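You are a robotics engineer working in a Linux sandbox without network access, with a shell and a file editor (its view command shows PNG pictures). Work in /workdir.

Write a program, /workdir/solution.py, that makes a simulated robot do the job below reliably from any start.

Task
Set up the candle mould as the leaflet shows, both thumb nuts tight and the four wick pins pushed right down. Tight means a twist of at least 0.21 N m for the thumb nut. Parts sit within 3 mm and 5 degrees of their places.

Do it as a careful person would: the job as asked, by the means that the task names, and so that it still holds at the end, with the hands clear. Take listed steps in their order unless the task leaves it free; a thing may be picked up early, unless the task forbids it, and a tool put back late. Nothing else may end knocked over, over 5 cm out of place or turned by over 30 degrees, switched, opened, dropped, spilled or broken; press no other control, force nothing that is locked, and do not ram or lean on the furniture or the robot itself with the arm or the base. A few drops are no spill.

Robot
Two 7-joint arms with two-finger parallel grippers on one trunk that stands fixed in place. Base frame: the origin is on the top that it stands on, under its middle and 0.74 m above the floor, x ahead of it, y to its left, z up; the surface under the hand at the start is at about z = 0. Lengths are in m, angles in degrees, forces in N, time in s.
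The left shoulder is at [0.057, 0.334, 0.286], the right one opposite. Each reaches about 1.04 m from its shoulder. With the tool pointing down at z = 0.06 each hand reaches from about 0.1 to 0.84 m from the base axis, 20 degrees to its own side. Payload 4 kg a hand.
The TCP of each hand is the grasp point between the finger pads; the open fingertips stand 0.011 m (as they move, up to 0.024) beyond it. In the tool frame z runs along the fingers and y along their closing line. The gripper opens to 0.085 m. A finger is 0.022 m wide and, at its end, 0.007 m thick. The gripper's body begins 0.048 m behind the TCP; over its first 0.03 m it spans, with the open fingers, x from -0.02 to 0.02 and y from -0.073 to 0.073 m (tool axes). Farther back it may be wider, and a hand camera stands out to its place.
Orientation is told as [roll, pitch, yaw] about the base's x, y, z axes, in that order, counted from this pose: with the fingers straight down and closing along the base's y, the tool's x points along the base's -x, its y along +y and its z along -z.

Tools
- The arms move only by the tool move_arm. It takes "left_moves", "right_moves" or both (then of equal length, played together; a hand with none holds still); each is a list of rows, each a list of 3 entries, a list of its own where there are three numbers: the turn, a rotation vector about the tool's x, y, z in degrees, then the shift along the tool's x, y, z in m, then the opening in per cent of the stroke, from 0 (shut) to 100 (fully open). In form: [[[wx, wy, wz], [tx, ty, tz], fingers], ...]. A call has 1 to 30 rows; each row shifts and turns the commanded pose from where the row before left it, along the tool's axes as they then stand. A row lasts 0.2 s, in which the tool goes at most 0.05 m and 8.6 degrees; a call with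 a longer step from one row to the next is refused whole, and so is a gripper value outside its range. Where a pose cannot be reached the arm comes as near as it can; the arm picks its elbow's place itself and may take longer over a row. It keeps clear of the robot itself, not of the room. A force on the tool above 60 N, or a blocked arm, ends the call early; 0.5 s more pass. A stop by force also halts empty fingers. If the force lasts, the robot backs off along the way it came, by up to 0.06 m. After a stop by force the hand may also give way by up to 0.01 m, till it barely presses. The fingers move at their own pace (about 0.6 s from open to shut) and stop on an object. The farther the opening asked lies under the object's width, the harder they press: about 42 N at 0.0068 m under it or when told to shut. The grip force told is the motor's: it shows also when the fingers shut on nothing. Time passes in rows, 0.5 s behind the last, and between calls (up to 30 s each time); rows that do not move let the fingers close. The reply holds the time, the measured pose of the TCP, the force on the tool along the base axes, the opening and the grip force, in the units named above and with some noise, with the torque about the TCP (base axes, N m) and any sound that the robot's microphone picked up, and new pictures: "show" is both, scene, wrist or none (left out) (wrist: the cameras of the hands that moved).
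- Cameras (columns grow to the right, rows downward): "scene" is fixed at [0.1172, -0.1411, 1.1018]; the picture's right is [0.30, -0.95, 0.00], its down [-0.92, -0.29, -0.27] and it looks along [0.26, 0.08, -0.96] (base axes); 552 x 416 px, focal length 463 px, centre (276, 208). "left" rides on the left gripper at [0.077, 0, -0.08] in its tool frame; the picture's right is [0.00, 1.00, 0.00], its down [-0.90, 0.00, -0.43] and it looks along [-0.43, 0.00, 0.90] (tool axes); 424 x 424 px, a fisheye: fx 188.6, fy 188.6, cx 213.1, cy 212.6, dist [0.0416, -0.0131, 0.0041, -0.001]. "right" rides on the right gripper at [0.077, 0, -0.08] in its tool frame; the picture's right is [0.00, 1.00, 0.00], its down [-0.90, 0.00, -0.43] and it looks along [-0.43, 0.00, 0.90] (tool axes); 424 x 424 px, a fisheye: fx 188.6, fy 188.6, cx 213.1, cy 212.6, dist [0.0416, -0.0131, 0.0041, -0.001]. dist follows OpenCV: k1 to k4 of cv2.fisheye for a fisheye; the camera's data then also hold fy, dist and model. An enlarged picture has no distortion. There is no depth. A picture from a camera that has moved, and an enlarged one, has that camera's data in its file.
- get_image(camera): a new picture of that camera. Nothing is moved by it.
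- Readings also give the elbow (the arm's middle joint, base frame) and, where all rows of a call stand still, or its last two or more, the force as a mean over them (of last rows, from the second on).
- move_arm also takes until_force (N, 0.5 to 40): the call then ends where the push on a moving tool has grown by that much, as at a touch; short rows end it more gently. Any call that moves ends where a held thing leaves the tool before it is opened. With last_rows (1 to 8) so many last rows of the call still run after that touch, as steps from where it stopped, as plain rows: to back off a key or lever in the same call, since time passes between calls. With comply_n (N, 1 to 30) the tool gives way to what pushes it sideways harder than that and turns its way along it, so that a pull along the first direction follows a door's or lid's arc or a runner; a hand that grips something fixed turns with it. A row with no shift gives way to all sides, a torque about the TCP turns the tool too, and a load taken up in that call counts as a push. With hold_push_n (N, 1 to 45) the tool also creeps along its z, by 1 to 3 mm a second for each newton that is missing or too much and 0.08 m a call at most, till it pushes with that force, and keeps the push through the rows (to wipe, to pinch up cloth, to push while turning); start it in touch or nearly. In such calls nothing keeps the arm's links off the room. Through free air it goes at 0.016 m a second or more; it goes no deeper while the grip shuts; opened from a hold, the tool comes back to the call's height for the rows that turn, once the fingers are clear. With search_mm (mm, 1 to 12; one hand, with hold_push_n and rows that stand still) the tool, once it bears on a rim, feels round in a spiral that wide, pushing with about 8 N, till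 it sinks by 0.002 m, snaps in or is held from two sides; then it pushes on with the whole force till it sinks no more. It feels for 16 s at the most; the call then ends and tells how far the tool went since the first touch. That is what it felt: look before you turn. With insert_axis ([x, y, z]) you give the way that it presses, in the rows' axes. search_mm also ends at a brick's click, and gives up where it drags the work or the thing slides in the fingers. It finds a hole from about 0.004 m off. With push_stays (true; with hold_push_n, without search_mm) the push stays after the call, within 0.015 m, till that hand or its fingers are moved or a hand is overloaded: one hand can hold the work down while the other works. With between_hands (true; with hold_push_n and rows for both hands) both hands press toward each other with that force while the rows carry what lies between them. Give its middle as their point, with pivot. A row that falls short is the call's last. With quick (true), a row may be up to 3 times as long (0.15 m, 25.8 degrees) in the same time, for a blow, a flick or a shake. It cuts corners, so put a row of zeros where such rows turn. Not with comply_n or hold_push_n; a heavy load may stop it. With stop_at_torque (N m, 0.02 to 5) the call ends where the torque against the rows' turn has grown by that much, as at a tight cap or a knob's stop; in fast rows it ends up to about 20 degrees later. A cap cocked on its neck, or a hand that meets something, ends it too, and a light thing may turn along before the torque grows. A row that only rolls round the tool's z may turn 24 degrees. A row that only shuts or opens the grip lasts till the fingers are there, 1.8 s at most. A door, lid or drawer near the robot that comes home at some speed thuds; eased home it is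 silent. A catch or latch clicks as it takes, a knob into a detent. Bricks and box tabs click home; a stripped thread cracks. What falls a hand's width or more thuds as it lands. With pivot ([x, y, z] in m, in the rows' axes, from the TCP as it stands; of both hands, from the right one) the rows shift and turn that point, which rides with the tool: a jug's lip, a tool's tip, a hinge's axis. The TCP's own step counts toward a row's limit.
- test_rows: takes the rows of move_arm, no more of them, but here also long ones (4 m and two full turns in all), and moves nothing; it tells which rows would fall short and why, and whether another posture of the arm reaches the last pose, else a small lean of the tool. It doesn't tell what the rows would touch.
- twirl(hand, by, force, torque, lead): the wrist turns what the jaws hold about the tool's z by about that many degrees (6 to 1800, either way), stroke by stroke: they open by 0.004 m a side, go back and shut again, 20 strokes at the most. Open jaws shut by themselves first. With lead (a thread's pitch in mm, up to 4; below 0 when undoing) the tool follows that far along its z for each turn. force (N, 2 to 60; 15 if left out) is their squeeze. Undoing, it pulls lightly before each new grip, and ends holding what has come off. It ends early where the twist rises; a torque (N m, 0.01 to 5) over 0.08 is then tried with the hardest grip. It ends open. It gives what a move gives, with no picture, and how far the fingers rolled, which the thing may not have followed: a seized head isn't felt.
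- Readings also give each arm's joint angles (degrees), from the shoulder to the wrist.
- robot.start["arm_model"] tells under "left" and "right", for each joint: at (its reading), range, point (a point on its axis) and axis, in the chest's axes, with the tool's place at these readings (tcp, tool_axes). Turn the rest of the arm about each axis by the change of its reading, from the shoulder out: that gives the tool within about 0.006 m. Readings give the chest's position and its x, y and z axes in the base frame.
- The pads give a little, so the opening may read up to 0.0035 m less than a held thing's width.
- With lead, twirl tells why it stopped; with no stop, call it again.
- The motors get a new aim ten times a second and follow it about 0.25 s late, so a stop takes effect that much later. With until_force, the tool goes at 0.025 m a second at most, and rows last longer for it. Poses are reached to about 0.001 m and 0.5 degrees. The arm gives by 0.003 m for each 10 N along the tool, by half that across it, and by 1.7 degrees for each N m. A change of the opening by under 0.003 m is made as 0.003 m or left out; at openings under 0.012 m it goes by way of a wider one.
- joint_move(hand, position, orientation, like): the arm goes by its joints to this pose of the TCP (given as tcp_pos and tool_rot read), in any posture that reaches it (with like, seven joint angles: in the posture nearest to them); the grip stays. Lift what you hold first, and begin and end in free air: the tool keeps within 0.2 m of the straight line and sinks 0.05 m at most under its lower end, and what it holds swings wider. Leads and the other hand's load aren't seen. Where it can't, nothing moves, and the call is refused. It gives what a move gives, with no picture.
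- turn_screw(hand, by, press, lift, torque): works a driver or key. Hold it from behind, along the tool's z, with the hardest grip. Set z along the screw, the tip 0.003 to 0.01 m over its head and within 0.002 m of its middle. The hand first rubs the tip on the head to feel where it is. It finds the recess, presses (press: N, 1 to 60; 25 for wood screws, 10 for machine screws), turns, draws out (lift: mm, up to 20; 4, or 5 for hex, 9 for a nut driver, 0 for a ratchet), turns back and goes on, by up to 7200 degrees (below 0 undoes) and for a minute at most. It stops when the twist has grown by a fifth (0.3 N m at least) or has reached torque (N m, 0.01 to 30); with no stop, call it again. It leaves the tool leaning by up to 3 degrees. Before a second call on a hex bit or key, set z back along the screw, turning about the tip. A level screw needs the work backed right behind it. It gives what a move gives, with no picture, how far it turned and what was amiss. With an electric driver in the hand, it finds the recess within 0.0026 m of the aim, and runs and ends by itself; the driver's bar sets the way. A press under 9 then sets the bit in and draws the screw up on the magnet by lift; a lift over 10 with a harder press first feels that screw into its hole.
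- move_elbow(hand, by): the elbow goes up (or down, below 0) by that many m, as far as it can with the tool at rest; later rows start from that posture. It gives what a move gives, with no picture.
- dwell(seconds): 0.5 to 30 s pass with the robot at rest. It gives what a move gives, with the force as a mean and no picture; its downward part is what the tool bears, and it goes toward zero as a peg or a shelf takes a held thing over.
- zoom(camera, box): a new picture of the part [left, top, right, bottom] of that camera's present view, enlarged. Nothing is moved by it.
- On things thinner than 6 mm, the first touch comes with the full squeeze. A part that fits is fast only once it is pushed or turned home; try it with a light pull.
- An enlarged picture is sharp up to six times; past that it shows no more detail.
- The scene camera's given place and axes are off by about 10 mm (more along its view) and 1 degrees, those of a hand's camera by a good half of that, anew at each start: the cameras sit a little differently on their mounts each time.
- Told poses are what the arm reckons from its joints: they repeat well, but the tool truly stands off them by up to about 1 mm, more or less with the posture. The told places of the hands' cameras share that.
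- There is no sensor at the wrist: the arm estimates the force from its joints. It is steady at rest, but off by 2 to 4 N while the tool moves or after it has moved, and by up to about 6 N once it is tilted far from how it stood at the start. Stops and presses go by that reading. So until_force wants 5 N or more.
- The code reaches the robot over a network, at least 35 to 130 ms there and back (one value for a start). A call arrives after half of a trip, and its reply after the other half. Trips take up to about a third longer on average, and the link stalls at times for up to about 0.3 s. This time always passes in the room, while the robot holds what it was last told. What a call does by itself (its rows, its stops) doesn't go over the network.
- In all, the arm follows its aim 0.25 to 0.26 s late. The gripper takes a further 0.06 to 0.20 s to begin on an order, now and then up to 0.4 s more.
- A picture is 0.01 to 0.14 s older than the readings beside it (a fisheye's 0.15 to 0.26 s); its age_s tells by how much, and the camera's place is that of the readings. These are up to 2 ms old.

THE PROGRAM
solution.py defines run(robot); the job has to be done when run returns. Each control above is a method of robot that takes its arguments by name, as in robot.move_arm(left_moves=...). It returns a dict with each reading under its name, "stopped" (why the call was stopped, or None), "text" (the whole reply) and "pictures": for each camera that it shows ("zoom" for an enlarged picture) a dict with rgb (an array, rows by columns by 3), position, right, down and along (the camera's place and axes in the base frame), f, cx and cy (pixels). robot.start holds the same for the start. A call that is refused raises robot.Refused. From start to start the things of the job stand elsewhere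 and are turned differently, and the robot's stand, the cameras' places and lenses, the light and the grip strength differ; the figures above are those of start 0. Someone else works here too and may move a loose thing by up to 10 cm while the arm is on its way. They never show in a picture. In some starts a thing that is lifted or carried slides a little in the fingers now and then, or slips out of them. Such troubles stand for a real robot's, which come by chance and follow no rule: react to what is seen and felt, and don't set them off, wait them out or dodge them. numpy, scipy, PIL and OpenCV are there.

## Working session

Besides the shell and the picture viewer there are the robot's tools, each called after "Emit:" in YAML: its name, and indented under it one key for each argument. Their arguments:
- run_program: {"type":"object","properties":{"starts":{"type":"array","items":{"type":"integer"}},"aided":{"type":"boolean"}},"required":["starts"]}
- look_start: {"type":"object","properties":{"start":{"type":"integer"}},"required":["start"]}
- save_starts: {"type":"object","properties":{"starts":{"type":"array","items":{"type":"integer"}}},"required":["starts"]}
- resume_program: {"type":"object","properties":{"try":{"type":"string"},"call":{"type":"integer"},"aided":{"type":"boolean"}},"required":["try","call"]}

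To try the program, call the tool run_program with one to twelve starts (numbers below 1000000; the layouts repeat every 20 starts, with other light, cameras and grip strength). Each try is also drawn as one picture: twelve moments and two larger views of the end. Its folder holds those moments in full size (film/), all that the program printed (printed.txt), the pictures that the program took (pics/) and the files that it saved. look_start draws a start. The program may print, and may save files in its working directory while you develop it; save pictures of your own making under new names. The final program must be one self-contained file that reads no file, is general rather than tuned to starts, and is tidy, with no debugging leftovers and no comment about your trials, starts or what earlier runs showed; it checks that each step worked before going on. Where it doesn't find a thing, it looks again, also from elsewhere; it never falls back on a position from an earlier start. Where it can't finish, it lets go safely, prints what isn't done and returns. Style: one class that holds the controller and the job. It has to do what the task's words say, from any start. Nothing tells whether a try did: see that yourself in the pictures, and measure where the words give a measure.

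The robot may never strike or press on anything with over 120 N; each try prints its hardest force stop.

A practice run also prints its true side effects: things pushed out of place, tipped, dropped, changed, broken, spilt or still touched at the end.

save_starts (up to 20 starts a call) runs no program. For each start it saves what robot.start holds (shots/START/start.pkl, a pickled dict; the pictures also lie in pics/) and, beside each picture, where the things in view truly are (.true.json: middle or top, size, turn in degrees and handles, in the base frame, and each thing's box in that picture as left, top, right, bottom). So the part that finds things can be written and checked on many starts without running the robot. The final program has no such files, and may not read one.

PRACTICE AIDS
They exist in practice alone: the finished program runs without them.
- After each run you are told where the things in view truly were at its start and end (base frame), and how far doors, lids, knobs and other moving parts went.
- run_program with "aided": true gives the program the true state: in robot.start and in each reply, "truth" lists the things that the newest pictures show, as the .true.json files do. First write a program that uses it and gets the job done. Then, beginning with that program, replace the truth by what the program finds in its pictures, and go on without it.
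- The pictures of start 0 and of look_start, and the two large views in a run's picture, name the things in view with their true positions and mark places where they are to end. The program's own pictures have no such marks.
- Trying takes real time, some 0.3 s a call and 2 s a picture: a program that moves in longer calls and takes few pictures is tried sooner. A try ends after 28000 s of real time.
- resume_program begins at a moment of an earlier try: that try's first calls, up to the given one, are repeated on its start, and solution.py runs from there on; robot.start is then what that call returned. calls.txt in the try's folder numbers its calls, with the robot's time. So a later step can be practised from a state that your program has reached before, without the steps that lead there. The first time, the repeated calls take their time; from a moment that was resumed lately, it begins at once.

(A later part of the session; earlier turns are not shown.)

```bash
cd /workdir; sed -n 260,465p src/d_job.py
```

```text
    def reaches(self, kind, pose, grasp, hold, ladders, rolls):
        """The ways in which the arms can hold a part at this pose; each has a cost."""
        opened = np.vstack([hand_points(hold.width), hand_points(hold.width + 2 * FINGER_ROOM)])
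        middle, ways = shift(z=SHAPES[kind].size[2] / 2 * MM), []
        for yaw, roll in product(range(0, 360, 180 if kind in LONG else 10), both_ways(rolls)):
            turned = spin(yaw) @ middle @ spin(0, 0, roll) @ inv(middle)
            tool = pose @ turned @ grasp
            if not all(is_clear(ladder[-1][0], apply(tool, opened[::9])) for ladder in ladders):
                continue
            above = self.hover(tool, tool[2, 3] - underside(kind, pose))
            postures = [(arm, low, high) for arm in self.arms for low in [self.posture(arm, tool)] if low is not None
                        for high in [self.posture(arm, above)] if high is not None and abs(high - low).max() < 1.5]
            points = apply(tool, opened if postures else opened[:1])
            squeeze = sum(next((cost for grown, cost in ladder if is_clear(grown, points)), np.inf)
                          for ladder in ladders)
            for arm, low, high in postures if squeeze < np.inf else ():
                repeats = sum(arm is other and apart(tool, tried) < 0.03 and norm(twist(inv(tool) @ tried)) < 0.4
                              for other, tried in self.failed)
                ways.append(Bag(arm=arm, turned=turned, tool=tool, above=above, joints=high,
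                                cost=squeeze + abs(roll) / 4 + 10 * repeats + 2 * (abs(low[6]) > 2.6)))
        return ways

    def can_pick(self, thing, limit=np.inf):
        """Tells whether some grip gets at the thing for less than this cost."""
        ladders, kind = self.ladders([thing]), thing.kind
        return any(way.cost < limit for ends in either_end(thing) for hold in GRIPS[kind]
                   for tilt in both_ways(hold.tilts) for way in
                   self.reaches(kind, thing.pose @ ends, grasp_pose(kind, hold, tilt), hold, ladders, hold.rolls))

    def plan(self, things, goal, seating):
        """The best way to bring one of the things to the goal pose, or None."""
        kind, best = things[0].kind, None
        around_goal = self.ladders(things * (len(things) == 1), goal)
        choices = [(thing, ends, ladders) for thing in things for ladders in [self.ladders([thing])]
                   for ends in either_end(thing)]
        holds = [(tilt, hold) for hold in GRIPS[kind] if hold.seats or not seating for tilt in both_ways(hold.tilts)]
        for tilt, hold in sorted(holds, key=lambda pair: abs(pair[0])):
            if best and best.cost < abs(tilt) / 5 + 2 * (tilt != best.tilt):
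                continue
            grasp = grasp_pose(kind, hold, tilt)
            puts = self.reaches(kind, goal, grasp, hold, around_goal, (0,))
            for thing, ends, ladders in choices if puts else ():
                for pick in self.reaches(kind, thing.pose @ ends, grasp, hold, ladders, hold.rolls):
                    arm = pick.arm
                    approach = abs(pick.joints - self.joints(arm)).max() / 3 + 0.7 * arm.parked
                    for put in (put for put in puts if put.arm is arm):
                        cost = abs(tilt) / 5 + pick.cost + put.cost + approach + abs(put.joints - pick.joints).max() / 3
                        cost += abs(put.joints[6]) * (kind == 'nut')
                        if best is None or cost < best.cost:
                            best = Bag(cost=cost, arm=arm, thing=thing, hold=hold, tilt=tilt, grasp=grasp, pick=pick,
                                       turned=ends @ pick.turned, put=put, spot=None if seating else goal)
        return best

    def open_spots(self, kind, rests, near, shun):
        """Well spread poses on open table for a part: first those nearest to the poses near, but not to the mast."""
        heights = widen(np.maximum(self.height_map(), self.clutter), 26 if kind in LONG else 45)
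        for pose, size in [(self.base, (380, 200, 1)), *((pose, (250, 130, 1)) for pose in self.rests),
                           *((hub(thing), (260, 260, 1)) for thing in shun)]:
            raise_map(heights, corners(shape(size), pose), 1)
        spots = [at_height(self.bench @ shift(x, y), 0) @ rest
                 for rest, x, y in product(rests, np.arange(-0.32, 0.1, 0.04), np.arange(-0.5, 0.5, 0.04))]
        spots = [spot for spot in spots for outline in [body_points(SHAPES[kind], spot)[::5]]
                 if outline[:, 0].min() > 0.1 and is_clear(heights, outline * (1, 1, 0))]
        chosen = []
        spots.sort(key=lambda spot: sum(apart(spot, pose) for pose in near) - 4 * min(norm(spot[:2, 3]), 0.24))
        for spot in spots:
            if all(apart(spot, other) > 0.07 or norm(twist(inv(spot) @ other)) > 1 for other in chosen):
                chosen.append(spot)
        return chosen[:70]

    def plan_by_table(self, thing, seat, shun=()):
        """A way to set the thing down where the next grip brings it on toward its seat, or None.

        A part that cannot be stood up in one go is laid on its side first.
        """
        kind, plans = thing.kind, []
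        upright = [spin(yaw) for yaw in (90, 45, 135, 0)] if kind in LONG else [np.eye(4)]
        lying = [] if kind in LONG else [pose for pose in lying_poses(kind, 90) if lean(pose) < 100]
        for rests in [upright] * (kind != 'pin' and lean(thing.pose) < 135) + [lying]:
            for tried, spot in enumerate(self.open_spots(kind, rests, (seat, thing.pose), shun)):
                seating = rests is upright or kind == 'pin'
                with self.leaving_out([thing]):
                    onward = self.plan([Bag(kind=kind, pose=spot)], seat if seating else shift(*spot[:2, 3]), seating)
                plan = onward and onward.pick.cost < 4 and self.plan([thing], spot, False)
                if plan:
                    plan.cost += onward.cost + 5
                    plans.append(plan)
                if len(plans) == 3 or plans and tried > 12:
                    break
            if plans:
                return min(plans, key=lambda plan: plan.cost)
        return None

    def plan_room(self, thing):
        """A way to move the loose neighbour that shuts the thing in, or None."""
        def distance(other):
            return norm((body_points(SHAPES[other.kind], other.pose) - hub(thing)[:3, 3])[:, :2], axis=1).min()

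        for other in sorted((other for other in self.loose if other is not thing and other.kind != 'pin'), key=distance)[:3]:
            with self.leaving_out([other]):
                helps = self.can_pick(thing)
            plan = helps and self.plan_by_table(other, self.base @ seat_pose(other.kind, 0), [thing])
            if plan:
                return plan
        return None

    def plan_drag(self, thing):
        """A way to slide a long thing lengthwise into the open under the shut fingertips, or None."""
        kind, (along, hold), ladders = thing.kind, DRAGS[thing.kind], self.ladders([thing])
        heights, hand = np.maximum(ladders[0][-1][0], ladders[1][-2][0]), hand_points(0)
        cores, part_cores = widen(heights, -6), widen(ladders[0][-1][0], -6) - 0.006
        outline = body_points(SHAPES[kind], thing.pose) + (0, 0, 0.003)
        flat = shift(*thing.pose[:2, 3]) @ spin(heading(thing.pose))
        # The hand sinks as the thing comes off what it leans on, or if it slides off the thing.
        sinking = np.outer(hand[:, 2] < -0.03, (0, 0, outline[:, 2].max()))
        picks = [pick for side, tilt in product((-1, 1), both_ways(hold.tilts)) for pick in self.reaches(
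            'pin', thing.pose @ shift(side * along * MM), grasp_pose('pin', hold, tilt), hold, ladders, (0,))]
        for veer, length in product((0, 180, -15, 15, 165, 195), np.arange(0.08, 0.41, 0.04)) if picks else ():
            way = (flat @ spin(veer))[:3, 0]
            path = [shift(*way * part) for part in np.arange(0, length + MM, 0.01)]
            front = outline[outline @ way > (outline @ way).max() - 0.04]
            with self.leaving_out([thing]):
                helps = all(is_clear(cores, apply(step, front)) and is_clear(part_cores, apply(step, outline))
                            for step in path) and self.can_pick(Bag(kind=kind, pose=path[-3] @ flat), 14)
            ranks = [(pick.cost + lean(inv(thing.pose) @ pick.tool @ DOWN) / 10 - 40 * pick.tool[:3, 3] @ way, pick)
                     for pick in picks * helps]
            for cost, pick in sorted(ranks, key=lambda pair: pair[0]):
                if all(self.posture(pick.arm, step @ pick.tool) is not None
                       and is_clear(heights, apply(step @ pick.tool, hand) - sinking) for step in path[::-2]):
                    return Bag(cost=cost, arm=pick.arm, thing=thing, hold=None, pick=pick, slide=path[-1])
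        return None

    def choose(self, things, seat):
        """The best plan toward the seat: straight there, by way of the table, or by making room first."""
        plans = [self.plan(things, seat, True)]
        for thing in things:
            if not any(plan and plan.cost < 14 + 10 * (plan.spot is not None) for plan in plans):
                plans.append(self.plan_by_table(thing, seat) if self.can_pick(thing) else None)
        for thing in things:
            if not any(plans):
                plans.append(self.plan_room(thing) or thing.kind in LONG and self.plan_drag(thing))
        if not any(plans):
            raise Trouble(f'no {things[0].kind} can be reached')
        return min(filter(None, plans), key=lambda plan: plan.cost)

    # ---------------------------------------------------------- handling

    def busy_arm(self):
        return next((arm for arm in self.arms if arm.held), None)

    @contextmanager
    def trying(self, arm, way):
        """Makes later plans shun this way of reaching unless what is done with it works."""
        self.failed.append((arm, way.tool))
        yield
        self.failed.pop()

    def lose(self, thing):
        """Gives up what is known of a loose thing, so that it is sought anew."""
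        self.loose = [other for other in self.loose if other is not thing]
        self.lost.append((thing.kind, thing.pose @ shift(z=PIN_HEAD) if thing.kind == 'pin' else hub(thing)))
        raise Trouble(f'the {thing.kind} is not where it was')

    def close_in(self, plan):
        """Brings the open fingers round the planned thing, measuring it on the way, and grips it."""
        arm, thing, hold = plan.arm, plan.thing, plan.hold
        tips = apply(plan.pick.tool, hand_points(hold.width))[:, 2].min()
        over = max(body_points(SHAPES[thing.kind], thing.pose)[:, 2].max() - tips, 0) + 0.014
        # From high up a finger may hide the thing: only the look from just above it has to succeed.
        self.locate(arm, thing, 12)
        goal = thing.pose @ plan.turned @ plan.grasp
        self.move(arm, at_height(goal, self.tool(arm)[2, 3]), rest=0)
        for _ in range(3):
            short = self.feel(arm, shift(z=over) @ goal, step=0.01)
            if not (self.locate(arm, thing, 5) or self.locate(arm, thing, 14)):
                self.lose(thing)
            before, goal = goal, thing.pose @ plan.turned @ plan.grasp
            if short > 3 or apart(goal, before) < 0.003:
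                break
        if short > 3 or self.feel(arm, goal) > 3:
            raise Trouble(f'the hand cannot get at the {thing.kind}')
        self.fingers(arm, 0)
        if abs(self.width(arm) - hold.width) > min(4, hold.width - 0.8):
            self.fingers(arm, hold.width + 2 * FINGER_ROOM)
            raise Trouble(f'the {thing.kind} is not gripped properly')

    def fetch(self, plan):
        """Picks the planned thing up."""
        arm, thing = plan.arm, plan.thing
        with self.trying(arm, plan.pick):
            self.fingers(arm, plan.hold.width + 2 * FINGER_ROOM)
            self.travel(arm, self.hover(plan.pick.tool))
            self.close_in(plan)
        thing.in_hand, thing.width = inv(plan.grasp), self.width(arm)
        thing.in_hand[::2, 3] = (inv(self.tool(arm)) @ thing.pose @ plan.turned)[::2, 3]
        self.loose = [other for other in self.loose if other is not thing]
        arm.held, arm.plan = thing, plan
        self.rise(arm)

    def holding(self, arm, pose, height=0.0):
        """The tool's pose that holds the part height (mm) above this pose."""
        return shift(z=height * MM) @ pose @ inv(arm.held.in_hand)

    def has_room(self, arm, pose):
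        """Tells whether the hand's body stays clear while it holds its part in this pose."""
```

```bash
cd /workdir; cat src/c_control.py
```

```text
# ----------------------------------------------------------------- the job

# Clearances in mm with their costs: from measured things, and from the generous outlines of the rest.
MARGINS = ((14, 0.0), (9, 1.0), (6, 2.5), (4, 5.0), (2, 12.0))
CLUTTER_MARGINS = ((12, 0.0), (6, 1.0), (2, 2.5), (-2, 5.0), (-6, 9.0), (-10, 15.0), (-16, 25.0))
WRIST = 0.31
MAST = (-0.05, 0.0)
SAFE_HEIGHT = 0.2
FINGER_ROOM = 6
NUT_TORQUES = (0.34, 0.34, 0.3, 0.27, 0.24, 0.22)
THREAD_PITCH = 1.25
PIN_PUSH = 45
DRAG_PUSH = 10
TRIES = 14
STILL = np.zeros((2, 3))
# Places that a hand may pass through on its way: how far out from its shoulder, and how high (m).
STOPS = (*product((0.4, 0.27, 0.52), (0.32, 0.42)), (0.15, 0.43))
# Places to look from: the arm's side, then how far ahead and to the left of the mould's guide bar (m).
STATIONS = ((-1, -0.06, -0.42), (1, -0.06, 0.4), (1, -0.22, 0.15), (-1, -0.22, -0.15), (1, -0.3, 0.42),
            (1, -0.1, 0.08), (1, 0.04, 0.26), (-1, 0.02, -0.22), (-1, -0.3, -0.36), (1, -0.34, 0.0), (-1, -0.3, -0.05))

# The parts in the leaflet's order, all in mm: their places along the mould, the height of their feet
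# there, how far above that they first meet the mould, how far they are tried in from there, by how much
# they may miss and still slide in, and the aim's likely errors (along, across and in degrees).
SEATS = {
    'plug': Bag(places=CELLS, height=12, entry=8, probe=6, play=2.5, scatter=(1.5, 1.5, 0)),
    'tube': Bag(places=CELLS, height=26, entry=12, probe=6, play=3, scatter=(1.8, 1.5, 0)),
    'plate': Bag(places=(0,), height=111, entry=55.5, probe=8, play=1.5, scatter=(0.9, 0.9, 0.2)),
    'spacer': Bag(places=RODS, height=124, entry=42.5, probe=6, play=1.8, scatter=(1.2, 1.2, 0)),
    'bar': Bag(places=(0,), height=144, entry=22.5, probe=8, play=1.5, scatter=(0.9, 0.9, 0.2)),
    'nut': Bag(places=RODS, height=154, entry=12.5, probe=6, play=1.5, scatter=(1.2, 1.2, 0)),
    'pin': Bag(places=CELLS, height=19, entry=135, probe=11, play=3.2, scatter=(2.2, 1.2, 0)),
}
# How far above their seats parts stand till they are screwed or pressed down (mm).
PROUD = {'nut': 6, 'pin': 7}
STEPS = [(kind, place) for kind, seat in SEATS.items() for place in seat.places]
# How far round a part the stand that it comes on may reach, and how high it is at most (m).
STANDS = {'pin': (0.05, 0.07), 'plate': (0.16, 0.02), 'bar': (0.12, 0.02)}


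def seat_pose(kind, place):
    return shift(place * MM, 0, SEATS[kind].height * MM)


def mouths(kind):
    """The points of a part that have to find their way on to or into the mould."""
    return np.outer(RODS if kind in LONG else (0,), (MM, 0, 0))


def mast_gap(elbow, tool):
    """How near the forearm comes to the robot's mast."""
    return norm(np.linspace(elbow, apply(tool, (0, 0, -WRIST)), 8)[:, :2] - MAST, axis=1).min()


def both_ways(angles):
    return sorted({sign * angle for angle in angles for sign in (-1, 1)}, key=abs)


def either_end(thing):
    """The moves that leave a thing as it lies but for which end counts as its foot."""
    return [np.eye(4)] + [upside_down(thing.kind)] * (thing.kind in REVERSIBLE and lean(thing.pose) > 20)


def grip(width, tips, tilts=(0,), rolls=(0,), aside=0, seats=True, flipped=False, deep=0, yaw=0):
    """A way to hold a part: its width there, the fingertips' height over its foot (or, if flipped, under
    its top), the hand's possible tilts along and across the pads, how far toward the pads' lower corner
    the part's axis lies, and whether the part can be seated when held so."""
    return Bag(width=width, tips=tips, tilts=tilts, rolls=rolls, aside=aside, seats=seats, flipped=flipped,
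               deep=deep, yaw=yaw)


def side_grip(width, middle, deep, by_ends=False):
    """A way to lift a lying part: the pads' middle is so far along its axis, and they reach so deep past it."""
    return grip(width, middle - 11, (90,), seats=False, deep=deep, yaw=90 * by_ends)


def grasp_pose(kind, hold, tilt):
    """The tool's pose in the frame of the part that it holds."""
    start = upside_down(kind) if hold.flipped else np.eye(4)
    height = hold.tips + (11 - hold.aside) * abs(np.sin(tilt * DEG))
    return (start @ shift(z=height * MM) @ spin(0, tilt) @ spin(hold.yaw) @ DOWN
            @ shift(np.sign(tilt) * hold.aside * MM, 0, (hold.deep - fingertip(hold.width)) * MM))


GRIPS = {
    'plug': [grip(33, 15), grip(40, 3, seats=False), grip(40, 3, (15, 30, 45, 60), aside=6, seats=False),
             grip(40, 9, (30, 45, 60), aside=6, seats=False, flipped=True), side_grip(40, 7, 7)],
    'tube': [grip(40, 62, (0, 15, 30)), grip(40, 55, (45, 60, 75), aside=6), side_grip(40, 45, 7)],
    'plate': [grip(54, 2.5, (0, 10, 20, 30), (0, 6))],
    'spacer': [grip(20, 4, (0, 15)), grip(20, 3, (30, 45, 60), aside=3),
               side_grip(20, 10, 4), side_grip(20, 10, 4, by_ends=True)],
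    'bar': [grip(20, 1, (0, 10, 20), (0, 7, 14, 21))],
    'nut': [grip(30, 5), grip(30, 2, (15, 30, 45, 60), aside=6, seats=False),
            grip(30, 2, (30, 45, 60), aside=6, seats=False, flipped=True),
            side_grip(30, 10, 6), side_grip(16, 8, 8, by_ends=True)],
    'pin': [grip(14, 138, (0, 15)), grip(14, 135, (60, 75), aside=3), side_grip(14, 145, 3.5),
            side_grip(3, 110, 2.5), side_grip(3, 70, 2), side_grip(3, 35, 1.5)],
}
# How far from their middles (mm) the long parts are pressed to drag them, and how: the plate in one of its holes.
DRAGS = {'plate': (CELLS[-1], grip(0, 4, (0, 15))), 'bar': (125, grip(0, 10, (0, 15, 30), aside=11))}


# What is raised when a step didn't work, but may on another try.
Trouble = RuntimeError


class MouldSetter:
    """Drives the two arms and does the job."""

    def __init__(self, robot):
        self.robot = robot
        self.now = dict(robot.start)
        self.arms = [self.describe_arm('left', 1), self.describe_arm('right', -1)]
        self.bench = np.eye(4)
        self.leaflet = self.wall = self.base = None
        self.clutter = np.zeros(MAP_SIZE, np.float32)
        self.table = np.zeros(MAP_SIZE, bool)
        self.loose, self.rests, self.built, self.placed = [], [], [], None
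        self.lost, self.looked_at, self.failed = [], [], []

    # ---------------------------------------------------------- readings

    def call(self, control, **arguments):
        try:
            reply = getattr(self.robot, control)(**arguments)
        except self.robot.Refused as refusal:
            raise Trouble(f'{control} was refused: {refusal}') from None
        self.now.update(reply)
        return reply

    def tool(self, arm):
        roll, pitch, yaw = self.now[arm.name + '_tool_rot']
        return shift(*self.now[arm.name + '_tcp_pos']) @ spin(yaw, pitch, roll) @ DOWN

    def width(self, arm):
        return self.now[arm.name + '_width'] / MM

    def joints(self, arm):
        return np.radians(self.now[arm.name + '_joint angles'])

    # -------------------------------------------------------- kinematics

    def describe_arm(self, name, side):
        model, lens = self.now['arm_model'][name], self.now['pictures'][name]
        arm = Bag(name=name, side=side, parked=False, held=None, plan=None, opening=85.0,
                  lens=Bag(f=lens['f'], centre=np.array([lens['cx'], lens['cy']]) - 0.5, dist=lens['dist']),
                  at=np.radians(model['at']), limits=np.radians(model['range']),
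                  points=np.array(model['point']) + self.now['chest position'],
                  axes=unit(np.array(model['axis'])))
        arm.cross = np.cross(np.eye(3), arm.axes[:, None])
        arm.tool = self.tool(arm)
        arm.mount = inv(arm.tool) @ camera_pose(lens)
        return arm

    @staticmethod
    def forward(arm, joints):
        """The tool's pose, and a point on each joint's axis with that axis."""
        angles = (joints - arm.at)[:, None, None]
        turns = np.eye(3) + np.sin(angles) * arm.cross + (1 - np.cos(angles)) * arm.cross @ arm.cross
        rotation, place = np.eye(3), np.zeros(3)
        points, axes = np.zeros((7, 3)), np.zeros((7, 3))
        for k in range(7):
            points[k], axes[k] = rotation @ arm.points[k] + place, rotation @ arm.axes[k]
            rotation = rotation @ turns[k]
            place = points[k] - rotation @ arm.points[k]
        return frame(rotation, place) @ arm.tool, points, axes

    def posture(self, arm, pose):
        """Elbow-up joint angles for the pose, or None where it isn't well within reach."""
        def angle(start, end, axis):
            return np.arctan2(np.cross(start, end) @ axis, start @ end)

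        upper, fore = 0.421, 0.314
        wrist = apply(pose, (0, 0, -WRIST))
        aim = wrist - arm.points[1]
        if not 0.255 < norm(aim) < 0.722:
            return None
        for _ in range(3):
            reach = min(norm(aim), upper + fore - MM)
            rise = np.arccos((upper ** 2 + reach ** 2 - fore ** 2) / (2 * upper * reach))
            bend = np.arccos((reach ** 2 - upper ** 2 - fore ** 2) / (2 * upper * fore))
            joints = np.array([np.arctan2(aim[1], aim[0]) * arm.axes[0, 2],
                               np.arccos(unit(aim)[2]) - rise, 0, bend, 0, 0, 0])
            straight, points, axes = self.forward(arm, joints)
            aim = aim + wrist - apply(straight, (0, 0, -WRIST))
        hinge = unit(np.cross(straight[:3, 2], pose[:3, 2]))
        joints[4:6] = angle(axes[5], hinge, axes[4]), angle(straight[:3, 2], pose[:3, 2], hinge)
        bent, _, axes = self.forward(arm, joints)
        joints[6] = angle(bent[:3, 0], pose[:3, 0], axes[6])
        spare = np.array([10, 5, 0, 2, 60, 3, 8]) * DEG
        free = ((joints > arm.limits[:, 0] + spare) & (joints < arm.limits[:, 1] - spare)).all()
        return joints if free and mast_gap(points[3], pose) > 0.1 else None

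    # ---------------------------------------------------------- the room

    def assembly(self):
        """The shapes of the mould as far as it is built, in the base's frame."""
        return group('base') + [(SHAPES[kind], seat_pose(kind, place)) for kind, place in self.built]

    def scene(self):
        """Every known part that rests somewhere, with its pose."""
        parts = bodies(self.loose)
        if self.base is not None:
            parts += [(form, self.base @ place) for form, place in self.assembly()]
        return parts

    @contextmanager
    def leaving_out(self, things):
        """Treats these loose things as gone for a while."""
        loose = self.loose
        self.loose = [thing for thing in loose if all(thing is not other for other in things)]
        try:
            yield
        finally:
            self.loose = loose

    def stand(self):
        """Outlines of the robot's own mast and of the feet of its arms."""
        def post(x, y, radius, top):
            return np.vstack([circle(x, z, radius)[::4, :3] for z in (0, top)]) * MM + (0, y * MM, 0)

        feet = [post(*arm.points[0, :2] / MM, 50, 350) for arm in self.arms]
        block = corners(shape((174, 50, 111)), shift(-0.013))
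        return feet + [block, post(0, 0, 50, 35), post(-5, 0, 20, 900), post(-65, 0, 45, 900)]

    def height_map(self, goal=None):
        """Heights of all measured things, but for the rod that a part is to go on at the goal."""
        heights = np.zeros(MAP_SIZE, np.float32)
        parts = [(form, pose) for form, pose in self.scene()
                 if goal is None or form is not SHAPES['rod'] or apart(pose, goal) > MM]
        for points in self.stand() + [body_points(form, pose) for form, pose in parts]:
            raise_map(heights, points, points[:, 2].max())
        if self.leaflet is not None:
            back, side, _ = np.moveaxis(apply(inv(self.leaflet), MAP_POINTS) / MM, 2, 0)
            # Farther to the right, the leaflets of other kits may lean along the same line.
            leaning = (abs(side) < 214) | (side < -400)
            heights = np.maximum(heights, leaning * np.clip((back + 3) * 1.85, 0, 272) * MM)
        if self.wall is not None:
            heights[apply(inv(self.wall), MAP_POINTS)[..., 0] > -0.015] = 2.0
        return heights.astype(np.float32)

    @staticmethod
    def hover(pose, hang=0.0):
        """The pose lifted till the fingers, or a load that hangs so far below, pass over the parts."""
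        return at_height(pose, max(pose[2, 3] + 0.03, SAFE_HEIGHT + max(hang, 0.025)))

    def way_is_free(self, arm, start, end, points, heights):
        """Tells whether the points, which ride on the tool, pass over the heights in a joint move."""
        pose, chain, _ = self.forward(arm, start)
        least_gap, way = min(0.085, mast_gap(chain[3], pose) - 0.01), np.linspace(start, end, 34)[1:-1]
        for joints in way.reshape(4, 8, 7).swapaxes(0, 1).reshape(-1, 7)[::-1]:
            pose, chain, _ = self.forward(arm, joints)
            if not is_clear(heights, apply(pose, points)) or mast_gap(chain[3], pose) < least_gap:
                return False
        return True

    def route(self, arm, goal, detour):
        """The fewest postures by way of which the arm gets freely to the goal; a detour has one at least."""
        start, end = self.joints(arm), self.posture(arm, goal)
        if end is None:
            raise Trouble(f'a pose is out of reach of the {arm.name} arm')
        stops = []
        for (out, height), part in product(STOPS, (0.5, 0, 1, 0.25, 0.75)):
            stops.append(self.posture(arm, shift(arm.points[1, 0] + out, arm.points[1, 1], height) @ spin(180) @ DOWN))
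            stops[-1][[0, 6]] = (start + part * (end - start))[[0, 6]]
        lifts = [self.posture(arm, shift(z=rise) @ pose) for rise in (0.06, 0.12) for pose in (self.tool(arm), goal)]
        stops += [joints for joints in lifts if joints is not None]
        stops.sort(key=lambda joints: np.random.rand() if detour else norm(joints - start) + norm(joints - end))
        heights, points = self.height_map(), hand_points(self.width(arm))[::3]
        if arm.held:
            points = np.vstack([points, body_points(SHAPES[arm.held.kind], arm.held.in_hand)])
        for margin, clutter_margin in ((14, 14), (4, 4), (2, -16), (-6, -40)):
            grown = np.maximum(widen(heights, margin), widen(self.clutter, clutter_margin))
            unreached, routes = dict(enumerate(stops)), [[start]]
            for route in routes:
                if len(route) > detour and self.way_is_free(arm, route[-1], end, points, grown):
                    return route[1:] + [end]
                for k, joints in list(unreached.items()):
                    if self.way_is_free(arm, route[-1], joints, points, grown):
                        routes.append(route + [unreached.pop(k)])
        raise Trouble(f'there is no free way for the {arm.name} arm')

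    # ------------------------------------------------------------ motion

    def check_grip(self, arm):
        """Notes where the held part has gone if it has slipped out: perhaps on to its seat."""
        thing, tool = arm.held, self.tool(arm)
        if thing and (self.width(arm) < max(thing.width - 6, 0.8) or 'left the tool' in (self.now['stopped'] or '')):
            arm.held = None
            if arm.plan.spot is None and apart(tool, arm.plan.put.tool) < 0.04:
                self.placed = thing.kind
            self.lost.append((thing.kind, shift(*tool[:2, 3], 0.012)))
            raise Trouble(f'the {thing.kind} has slipped out')

    def send(self, arm, rows, **options):
        """Plays rows of turn and shift; returns why they were stopped, or None."""
        rows = [[np.degrees(turning).tolist(), list(map(float, way)), arm.opening / 0.85]
                for turning, way in rows]
        for first in range(0, len(rows), 30):
            reply = self.call('move_arm', **{arm.name + '_moves': rows[first:first + 30]}, **options)
            self.check_grip(arm)
            if 'blocked' in (reply['stopped'] or ''):
                raise Trouble(f'the {arm.name} arm is blocked')
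            if reply['stopped']:
                return reply['stopped']
        return None

    def move(self, arm, goal, step=0.04, rest=2, **options):
        """Goes straight to the goal, reckoned from the measured pose, and lets the arm settle."""
        change = inv(self.tool(arm)) @ goal
        turning = twist(change)
        count = int(max(norm(change[:3, 3]) / step, norm(turning) / 0.13)) + 1
        rows = [(turning / count, turn(-turning * k / count) @ change[:3, 3] / count) for k in range(count)]
        return self.send(arm, rows + [STILL] * rest, **options)

    def feel(self, arm, goal, force=9, step=0.005):
        """Goes slowly toward the goal and stops at a touch; returns how far it stays short (mm)."""
        self.move(arm, goal, step, until_force=force)
        return norm(self.tool(arm)[:3, 3] - goal[:3, 3]) / MM

    def fingers(self, arm, opening):
        arm.opening = float(np.clip(opening, 0, 85))
        self.send(arm, [STILL])

    def glide(self, arm, end, goal=None, halvings=3):
        """Moves the joints evenly to the end posture, in pieces where the robot wants that; tells if it could."""
        start = self.joints(arm)
        poses = np.array([self.forward(arm, joints)[0] for joints in np.linspace(start, end, 15)])
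        path, goal = poses[:, :3, 3], poses[-1] if goal is None else goal
        bulge = norm(path - np.linspace(path[0], path[-1], 15), axis=1).max()
        if bulge < 0.16 and path[:, 2].min() > path[[0, -1], 2].min() - 0.04:
            orientation = Rotation.from_matrix((goal @ DOWN)[:3, :3]).as_euler('xyz', degrees=True)
            with suppress(self.robot.Refused):
                self.now.update(self.robot.joint_move(hand=arm.name, position=goal[:3, 3].tolist(),
                                                      orientation=orientation.tolist(), like=np.degrees(end).tolist()))
                arm.parked = False
                self.check_grip(arm)
                if self.now['stopped']:
                    raise Trouble(f'the {arm.name} arm was stopped on its way')
                return True
        return halvings > 0 and self.glide(arm, (start + end) / 2, None, halvings - 1) \
            and self.glide(arm, end, goal, halvings - 1)

    def swing(self, arm, goal):
        """Goes by the joints to a pose in free air."""
        for detour in (False, True):
            *stops, end = self.route(arm, goal, detour)
            if all(self.glide(arm, joints) for joints in stops) and self.glide(arm, end, goal):
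                return self.call('dwell', seconds=0.5)
        raise Trouble(f'the {arm.name} arm refuses the way')

    def park(self, arm):
        """Turns the arm aside, along the wall and high above the table; where it can't, draws it in."""
        shoulder = shift(*arm.points[1, :2], 0.42)
        aside = frame(self.bench[:3, :3]) @ shift(y=0.26 * arm.side)
        for place in () if arm.parked else (aside, shift(0.15, 0, 0.01), shift(0.1, -0.12 * arm.side, 0.01)):
            with suppress(Trouble):
                self.swing(arm, shoulder @ place @ spin(180) @ DOWN)
                arm.parked = place is aside
                return

    def travel(self, arm, goal):
        self.park(self.arms[arm is self.arms[0]])
        self.swing(arm, goal)

    def go_over(self, spot, views=()):
        """Brings an open hand upright over this spot, for a view unlike the given ones; returns its arm."""
        heights, options = widen(np.maximum(self.height_map(), self.clutter), 12), []
        for arm, yaw, tilt in product(self.arms, range(0, 360, 30), (0, -20, -40)):
            pose = self.hover(shift(*spot[:2, 3]) @ spin(yaw, tilt) @ DOWN)
            low, high = self.posture(arm, shift(z=-0.04) @ pose), self.posture(arm, pose)
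            if low is not None and high is not None and is_clear(heights, apply(pose, hand_points(85))):
                cost = abs(high - self.joints(arm)).max() + abs(high[6]) + arm.parked - tilt
                cost += sum(max(0, 0.12 - apart(pose @ arm.mount, view.pose)) * 200 for view in views)
                options.append((cost, arm, pose))
        if not options:
            raise Trouble('no hand can get over a place')
        _, arm, pose = min(options, key=lambda option: option[0])
        self.travel(arm, pose)
        self.fingers(arm, 85)
        return arm

    def rise(self, arm):
        """Lifts the hand straight up to where it can travel."""
        here = self.tool(arm)
        hang = here[2, 3] - underside(arm.held.kind, here @ arm.held.in_hand) if arm.held else 0
        if here[2, 3] < SAFE_HEIGHT + max(hang, 0.025) - 0.005:
            self.move(arm, shift(z=0.02) @ here, step=0.01, rest=0)
            self.move(arm, self.hover(here, hang), step=0.03, rest=0)

    # ----------------------------------------------------------- looking

    def view(self, arm, box=None):
        """The hand camera's whole picture, or an enlarged one of the box."""
        if box is None:
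            picture = self.robot.get_image(camera=arm.name)['pictures'][arm.name]
        else:
            picture = self.robot.zoom(camera=arm.name, box=box)['pictures']['zoom']
        view = make_view(picture, self.tool(arm) @ arm.mount)
        view.tool, view.boxes = self.tool(arm), finger_boxes(self.width(arm))
        view.dist = arm.lens.dist if box is None else None
        return view

    def zoom(self, arm, points, pad):
        """An enlarged picture of the points and of pad (m) round them."""
        points = np.atleast_2d(points)
        eye = Bag(pose=self.tool(arm) @ arm.mount, **vars(arm.lens))
        pixels = project(eye, points)
        border = pad * eye.f / norm(points - eye.pose[:3, 3], axis=1).min()
        limit = 0.9 * eye.centre.min()
        low = np.clip(pixels.min(0) - border, eye.centre - limit, eye.centre + limit)
        high = np.clip(pixels.max(0) + border, eye.centre - limit, eye.centre + limit)
        half = np.clip((high - low).max() / 2, 30, 150)
        middle = np.clip((low + high) / 2, eye.centre - limit + half, eye.centre + limit - half)
        return self.view(arm, np.rint([*(middle - half), *(middle + half)]).astype(int).tolist())

    def calibrate(self, arm):
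        """Finds how the camera really sits on the hand from its views of the finger pads; tells if it did."""
        shots = []
        for opening in (85, 51):
            self.fingers(arm, opening)
            self.call('dwell', seconds=0.5)
            pads = finger_pads(self.width(arm))
            points = body_points(pads, np.eye(4))
            for side in (-1, 1):
                view = self.zoom(arm, apply(self.tool(arm), points[points[:, 1] * side > 0]), 0.011)
                view.boxes = None
                shots.append((view, pads))
        self.fingers(arm, 85)

        def sights(offset):
            return [sight(view, [(pads, view.tool @ offset)], view.tool @ offset) for view, pads in shots]

        rough = search(sights(np.eye(4)), np.array([16, 16, 28, 0, 0, 0]) * UNITS, np.array([1, 1, 2, 1, 1, 1]) * UNITS)
        fits = []
        for seam in (0, -1.55, 1.55):
            offset = rough @ shift(y=seam * MM)
            for _ in range(2):
                found = fit(sights(offset), np.array([8, 8, 12, 0.7, 0.7, 0.7]) * UNITS, offset)
                offset = offset @ found.change
            fits.append((found.match, offset))
        match, offset = max(fits, key=lambda pair: pair[0])
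        if match > 0.6:
            arm.mount = inv(offset) @ arm.mount
        return match > 0.8
```

```bash
cd /workdir; cat dev/tail.py; cat dev/ed.py
```

```text
# ---- development only
import pickle, time, traceback, sys, os
_count=[0]; _t0=time.time(); SAVE=True
_logf=[]
def log(*a):
    if not _logf: _logf.append(open('log.txt','w'))
    print(*a,file=_logf[0],flush=True)
np.set_printoptions(precision=1,suppress=True,linewidth=200)
def P(p): return f"{p[:3,3]*1000}{twist(p)/DEG}"
_truth={}
def _note(r):
    T=r.get('truth')
    if T is not None:
        _truth['last']=T
        for t in T:
            if 'nut' in t['name'] and not _truth.get('nut'): _truth['nut']=1; log('NUT',t)
def _logcall(control,kw,r):
    a=kw.get('hand') or ('left' if 'left_moves' in kw else 'right' if 'right_moves' in kw else None)
    if a:
        extra=[l for l in r['text'].split('\n') if not l.startswith(('left','right','chest','time_s','stopped','truth'))]
        opts=' '.join(f'{k[:5]}={v}' for k,v in kw.items() if k not in('left_moves','right_moves','hand','position','orientation','like'))
        log(f"      #{_count[0]} t{r['time_s']:.0f} {control[:5]} {a[0]} {opts} {np.array(r[a+'_tcp_pos'])*1000} {np.array(r[a+'_tool_rot'])} F{np.array(r[a+'_force'])} T{np.round(np.array(r[a+'_wrist_torque'])*100).astype(int)} w{r[a+'_width']*1000:.1f} g{r[a+'_gripper_force']:.0f}",(r['stopped'] or '').replace('the force on the tool changed by as much as was asked','TOUCH').split('; the commanded')[0][:130],*[e[:400] for e in extra])
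class _Spy:
    def __init__(s,r): s._r=r
    def __getattr__(s,k):
        f=getattr(s._r,k)
        if k in('start','Refused'): return f
        def g(**kw):
            if time.time()-_t0>MAXREAL[0]: raise SystemExit('real time is up')
            try: r=f(**kw)
            except Exception as e: log('      REFUSED',k,str(e)[:300]); raise
            _count[0]+=1; _note(r); _logcall(k,kw,r)
            if k in('zoom','get_image'):
                for p in r['pictures'].values(): _truth['pic']=p
            return r
        return g
MAXREAL=[9000]
_view=MouldSetter.view
def _v(self,*a,**k):
    v=_view(self,*a,**k); v.n=_count[0]; v.pic=_truth['pic']; return v
MouldSetter.view=_v
_chart=MouldSetter.chart; _mc=make_chart; _raw=[]
def make_chart(whole,tiles,limbs):
    _raw.append(([dict(pic=v.pic,pose=v.pose,tool=v.tool,boxes=v.boxes,dist=v.dist) for v in [whole]+tiles],limbs))
    if SAVE: pickle.dump(_raw[-1],open(f'chart{_count[0]:04d}.pkl','wb'))
    _raw.clear(); return _mc(whole,tiles,limbs)
_measure=measure; _quiet=[0]
def _pack(views): return [dict(pic=v.pic,pose=v.pose,tool=v.tool,boxes=v.boxes,dist=v.dist) for v in views]
def _kind(f): return [k for k in SHAPES if SHAPES[k] is f][0]
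def _draw(views,parts,screens,name):
    ims=[]
    for v in views:
        im=((v.rgb[:,:,::-1]/255.)**.7*255).astype(np.uint8).copy()
        s=parts and sight(v,parts,parts[0][1],screens)
        if s and len(s.points):
            uv,n,_=edge_pixels(s,np.eye(4)); off,w=find_edges(v,uv,n,2.)
            for u,o,ww in zip(uv,off,w): cv2.circle(im,tuple(int(a) for a in u*16),8,(0,255,0) if ww>0 and abs(o)<1.3 else (0,0,255),-1,cv2.LINE_AA,4)
        ims.append(im)
    cv2.imwrite(name,np.hstack(ims))
def measure(views,parts,pivot,sigmas,spans=None,screens=()):
    r=_measure(views,parts,pivot,sigmas,spans,screens)
    if not _quiet[0]:
        who=sys._getframe(1).f_code.co_name
        log(f"    fit {who} {_kind(parts[0][0])} #{views[0].n} {P(inv(pivot)@r.pose)} m{r.match:.2f} n{r.count}")
        if SAVE and _truth.get('drawn')!=views[0].n:
            _truth['drawn']=views[0].n
            _draw(views,[(f,r.pose@p) for f,p in parts],screens,f'f{views[0].n:04d}.jpg')
            if r.match<.7 or who=='inspect': pickle.dump((_pack(views),[(_kind(f),p) for f,p in parts],pivot,r.pose,[(_kind(f),p) for f,p in screens]),open(f'f{views[0].n:04d}.pkl','wb'))
    return r
_identify=identify
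def identify(view,kind,place,floor,screens):
    views=[view]
    _quiet[0]+=1; t=time.process_time()
    try: b=_identify(view,kind,place,floor,screens)
    finally: _quiet[0]-=1
    log(f'    identify {kind} #{views[0].n} at {place*1000} floor {floor*1000:.0f} cpu {time.process_time()-t:.0f}',b and f'{hub(b)[:3,3]*1000} lean {lean(b.pose):.0f} askew {b.askew} m{b.match:.2f} n{b.count}')
    _draw(views,b and [(SHAPES[kind],b.pose)],screens,f'i{views[0].n:04d}.jpg')
    pickle.dump((_pack(views),kind,place,[(_kind(f),p) for f,p in screens],_truth.get('last'),floor),open(f'i{views[0].n:04d}.pkl','wb'))
    return b
_tri=triangulate
def triangulate(views,thing,screens):
    p0=thing.pose.copy(); _truth['drawn']=views[0].n; ok=_tri(views,thing,screens)
    log(f'    triangulate {thing.kind} #{views[0].n} {ok} {hub(thing)[:3,3]*1000} lean {lean(thing.pose):.0f}')
    _draw(views,[(SHAPES[thing.kind],thing.pose)],screens,f't{views[0].n:04d}.jpg')
    pickle.dump((_pack(views),thing.kind,p0,[(_kind(f),p) for f,p in screens],_truth.get('last')),open(f't{views[0].n:04d}.pkl','wb')); return ok
_ps=pin_swing
def pin_swing(views,head):
    r=_ps(views,head); view=views[-1]; log(f'    pin_swing #{view.n} {r:.1f} singles',*[round(float(_ps([v],head)),1) for v in views]); pickle.dump((_pack(views),head),open(f'p{view.n:04d}.pkl','wb')); head=view.tool@head
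    im=view.rgb[:,:,::-1].copy(); cv2.circle(im,tuple(int(x) for x in project(view,apply(head@spin(0,r),(0,0,-PIN_HEAD)))),6,(0,0,255),1); cv2.imwrite(f'p{view.n:04d}.jpg',im)
    return r
def _wrap(name,show=None,quiet=False):
    f=getattr(MouldSetter,name)
    def g(self,*a,**k):
        t=time.process_time(); _quiet[0]+=quiet
        try: r=f(self,*a,**k)
        except Exception as e:
            log(f'!! {name}: {type(e).__name__} {e}' if type(e) is RuntimeError else traceback.format_exc()); raise
        finally: _quiet[0]-=quiet
        if show:
            try: log(f'  {name} {time.process_time()-t:.0f}s',show(self,r,*a))
            except Exception: log(traceback.format_exc())
        return r
    setattr(MouldSetter,name,g)
def _state(s):
    d={k:v for k,v in s.__dict__.items() if k not in('robot','now','arms','failed')}
    d.update(clutter=s.clutter.astype(np.float16),arms=[(a.mount,a.parked,a.opening,a.held) for a in s.arms],now={k:v for k,v in s.now.items() if k not in('pictures','truth')})
    pickle.dump(d,open(f'state{_count[0]:04d}.pkl','wb'))
def _plan(p): return f"{p.arm.name} DRAG {p.thing.kind} cost {p.cost} {P(p.pick.tool)} by {p.slide[:3,3]*1000}" if p and p.hold is None else p and f"{p.arm.name} cost {p.cost:.1f} pick {p.pick.cost:.1f} put {p.put.cost:.1f} w{p.hold.width} tilt {p.tilt} {p.thing.kind} at {p.thing.pose[:3,3]*1000} lean {lean(p.thing.pose):.0f}"+(f" SPOT {p.spot[:2,3]*1000} lean {lean(p.spot):.0f}" if p.spot is not None else '')
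def _things(s): return ' '.join(f"{t.kind[:3]}{hub(t)[:2,3]*1000}{getattr(t,'evidence',0):.2f}"+'*'*t.askew for t in s.loose)
_wrap('take_stock',lambda s,r,c:f"{len(c)} charts base {s.base is not None and P(s.base)} "+_things(s))
_wrap('first_look',lambda s,r:P(s.bench))
_wrap('calibrate',lambda s,r,a:f'{r} {P(a.mount)}')
_wrap('choose',lambda s,r,*a:_plan(r))
for _n in ('fetch','aim','press','tighten','take','go_over','set_down','survey','locate_base','persist','travel','withdraw'): _wrap(_n)
_wrap('seek',lambda s,r,k,near:f'{k} {near[:3,3]*1000} missing {k!="base" and s.missing(k)}')
_wrap('suspects',lambda s,r,c,k,a:f'{k} {a} '+' '.join(str(np.rint(p[:3,3]*1000).astype(int))+f'{lean(p):.0f}' for p in r[:10]))
_wrap('look_ahead',lambda s,r:'')
_wrap('twirl',lambda s,r,a,*b:f'{b} {r}')
_wrap('inspect',lambda s,r,a,k,seat:f'{k} {r is not None and P(inv(s.base@seat)@r)}')
_wrap('lower',lambda s,r,a,goal,d:a.held.kind+P(inv(goal)@s.tool(a)@a.held.in_hand))
_wrap('line_up',lambda s,r,a,goal,d:f'{a.held.kind} {s.offsets(a,goal).ravel()}')
_wrap('engage',lambda s,r,a,seat:f'{a.held.kind} nudge {P(inv(s.base@seat)@r)} at {s.offsets(a,r).ravel()}')
_wrap('find_base',lambda s,r,c:f'{r} {s.base is not None and P(s.base)}')
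_wrap('install',lambda s,r,k,x:(_state(s),f'=========== {k} {x} done at call {_count[0]}, t {s.now["time_s"]:.0f}, real {time.time()-_t0:.0f} cpu {time.process_time():.0f}')[1])
def _hush(f):
    def g(*a,**k):
        _quiet[0]+=1
        try: return f(*a,**k)
        finally: _quiet[0]-=1
    return g
confirm=_hush(confirm); find_furniture=_hush(find_furniture)
_sv=MouldSetter.survey
def _survey(s,*a):
    r=_sv(s,*a); _state(s); return r
MouldSetter.survey=_survey
_sk=MouldSetter.seek; MAXSEEK=[14]
def _seek(s,*a):
    _truth['sk']=_truth.get('sk',0)+1; _state(s); log('  SEEK',a[0],a[1][:3,3]*1000)
    if _truth['sk']>MAXSEEK[0]: raise SystemExit('too many seeks')
    return _sk(s,*a)
MouldSetter.seek=_seek
def restore(robot,f):
    s=MouldSetter.__new__(MouldSetter); d=pickle.load(open(f,'rb')); st=pickle.load(open(os.path.dirname(f)+'/start.pkl','rb'))
    class R: start=st
    s.__init__(R); s.robot=_Spy(robot); d.pop('now'); s.now.update(robot.start)
    for a,x in zip(s.arms,d.pop('arms')): a.mount,a.parked,a.opening,a.held=x
    s.__dict__.update(d); s.clutter=s.clutter.astype(np.float32); _count[0]=int(f[-8:-4]); pickle.dump(st,open('start.pkl','wb')); return s
def job(s): s.work()
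def run(robot):
    pickle.dump({k:v for k,v in robot.start.items()},open('start.pkl','wb'))
    s=MouldSetter(_Spy(robot))
    try: job(s)
    except BaseException: log(traceback.format_exc()); print(traceback.format_exc()[-400:])
    import resource
    print('built',len(s.built),'MB',resource.getrusage(resource.RUSAGE_SELF).ru_maxrss//1024); _state(s)
def sub(f,a,b,n=1):
    s=open(f).read(); assert s.count(a)>=1,(f,a); assert n!=1 or s.count(a)==1,(f,a,s.count(a)); open(f,'w').write(s.replace(a,b))
A,C,D,B='src/a_vision.py','src/c_control.py','src/d_job.py','src/b2_survey.py'
```

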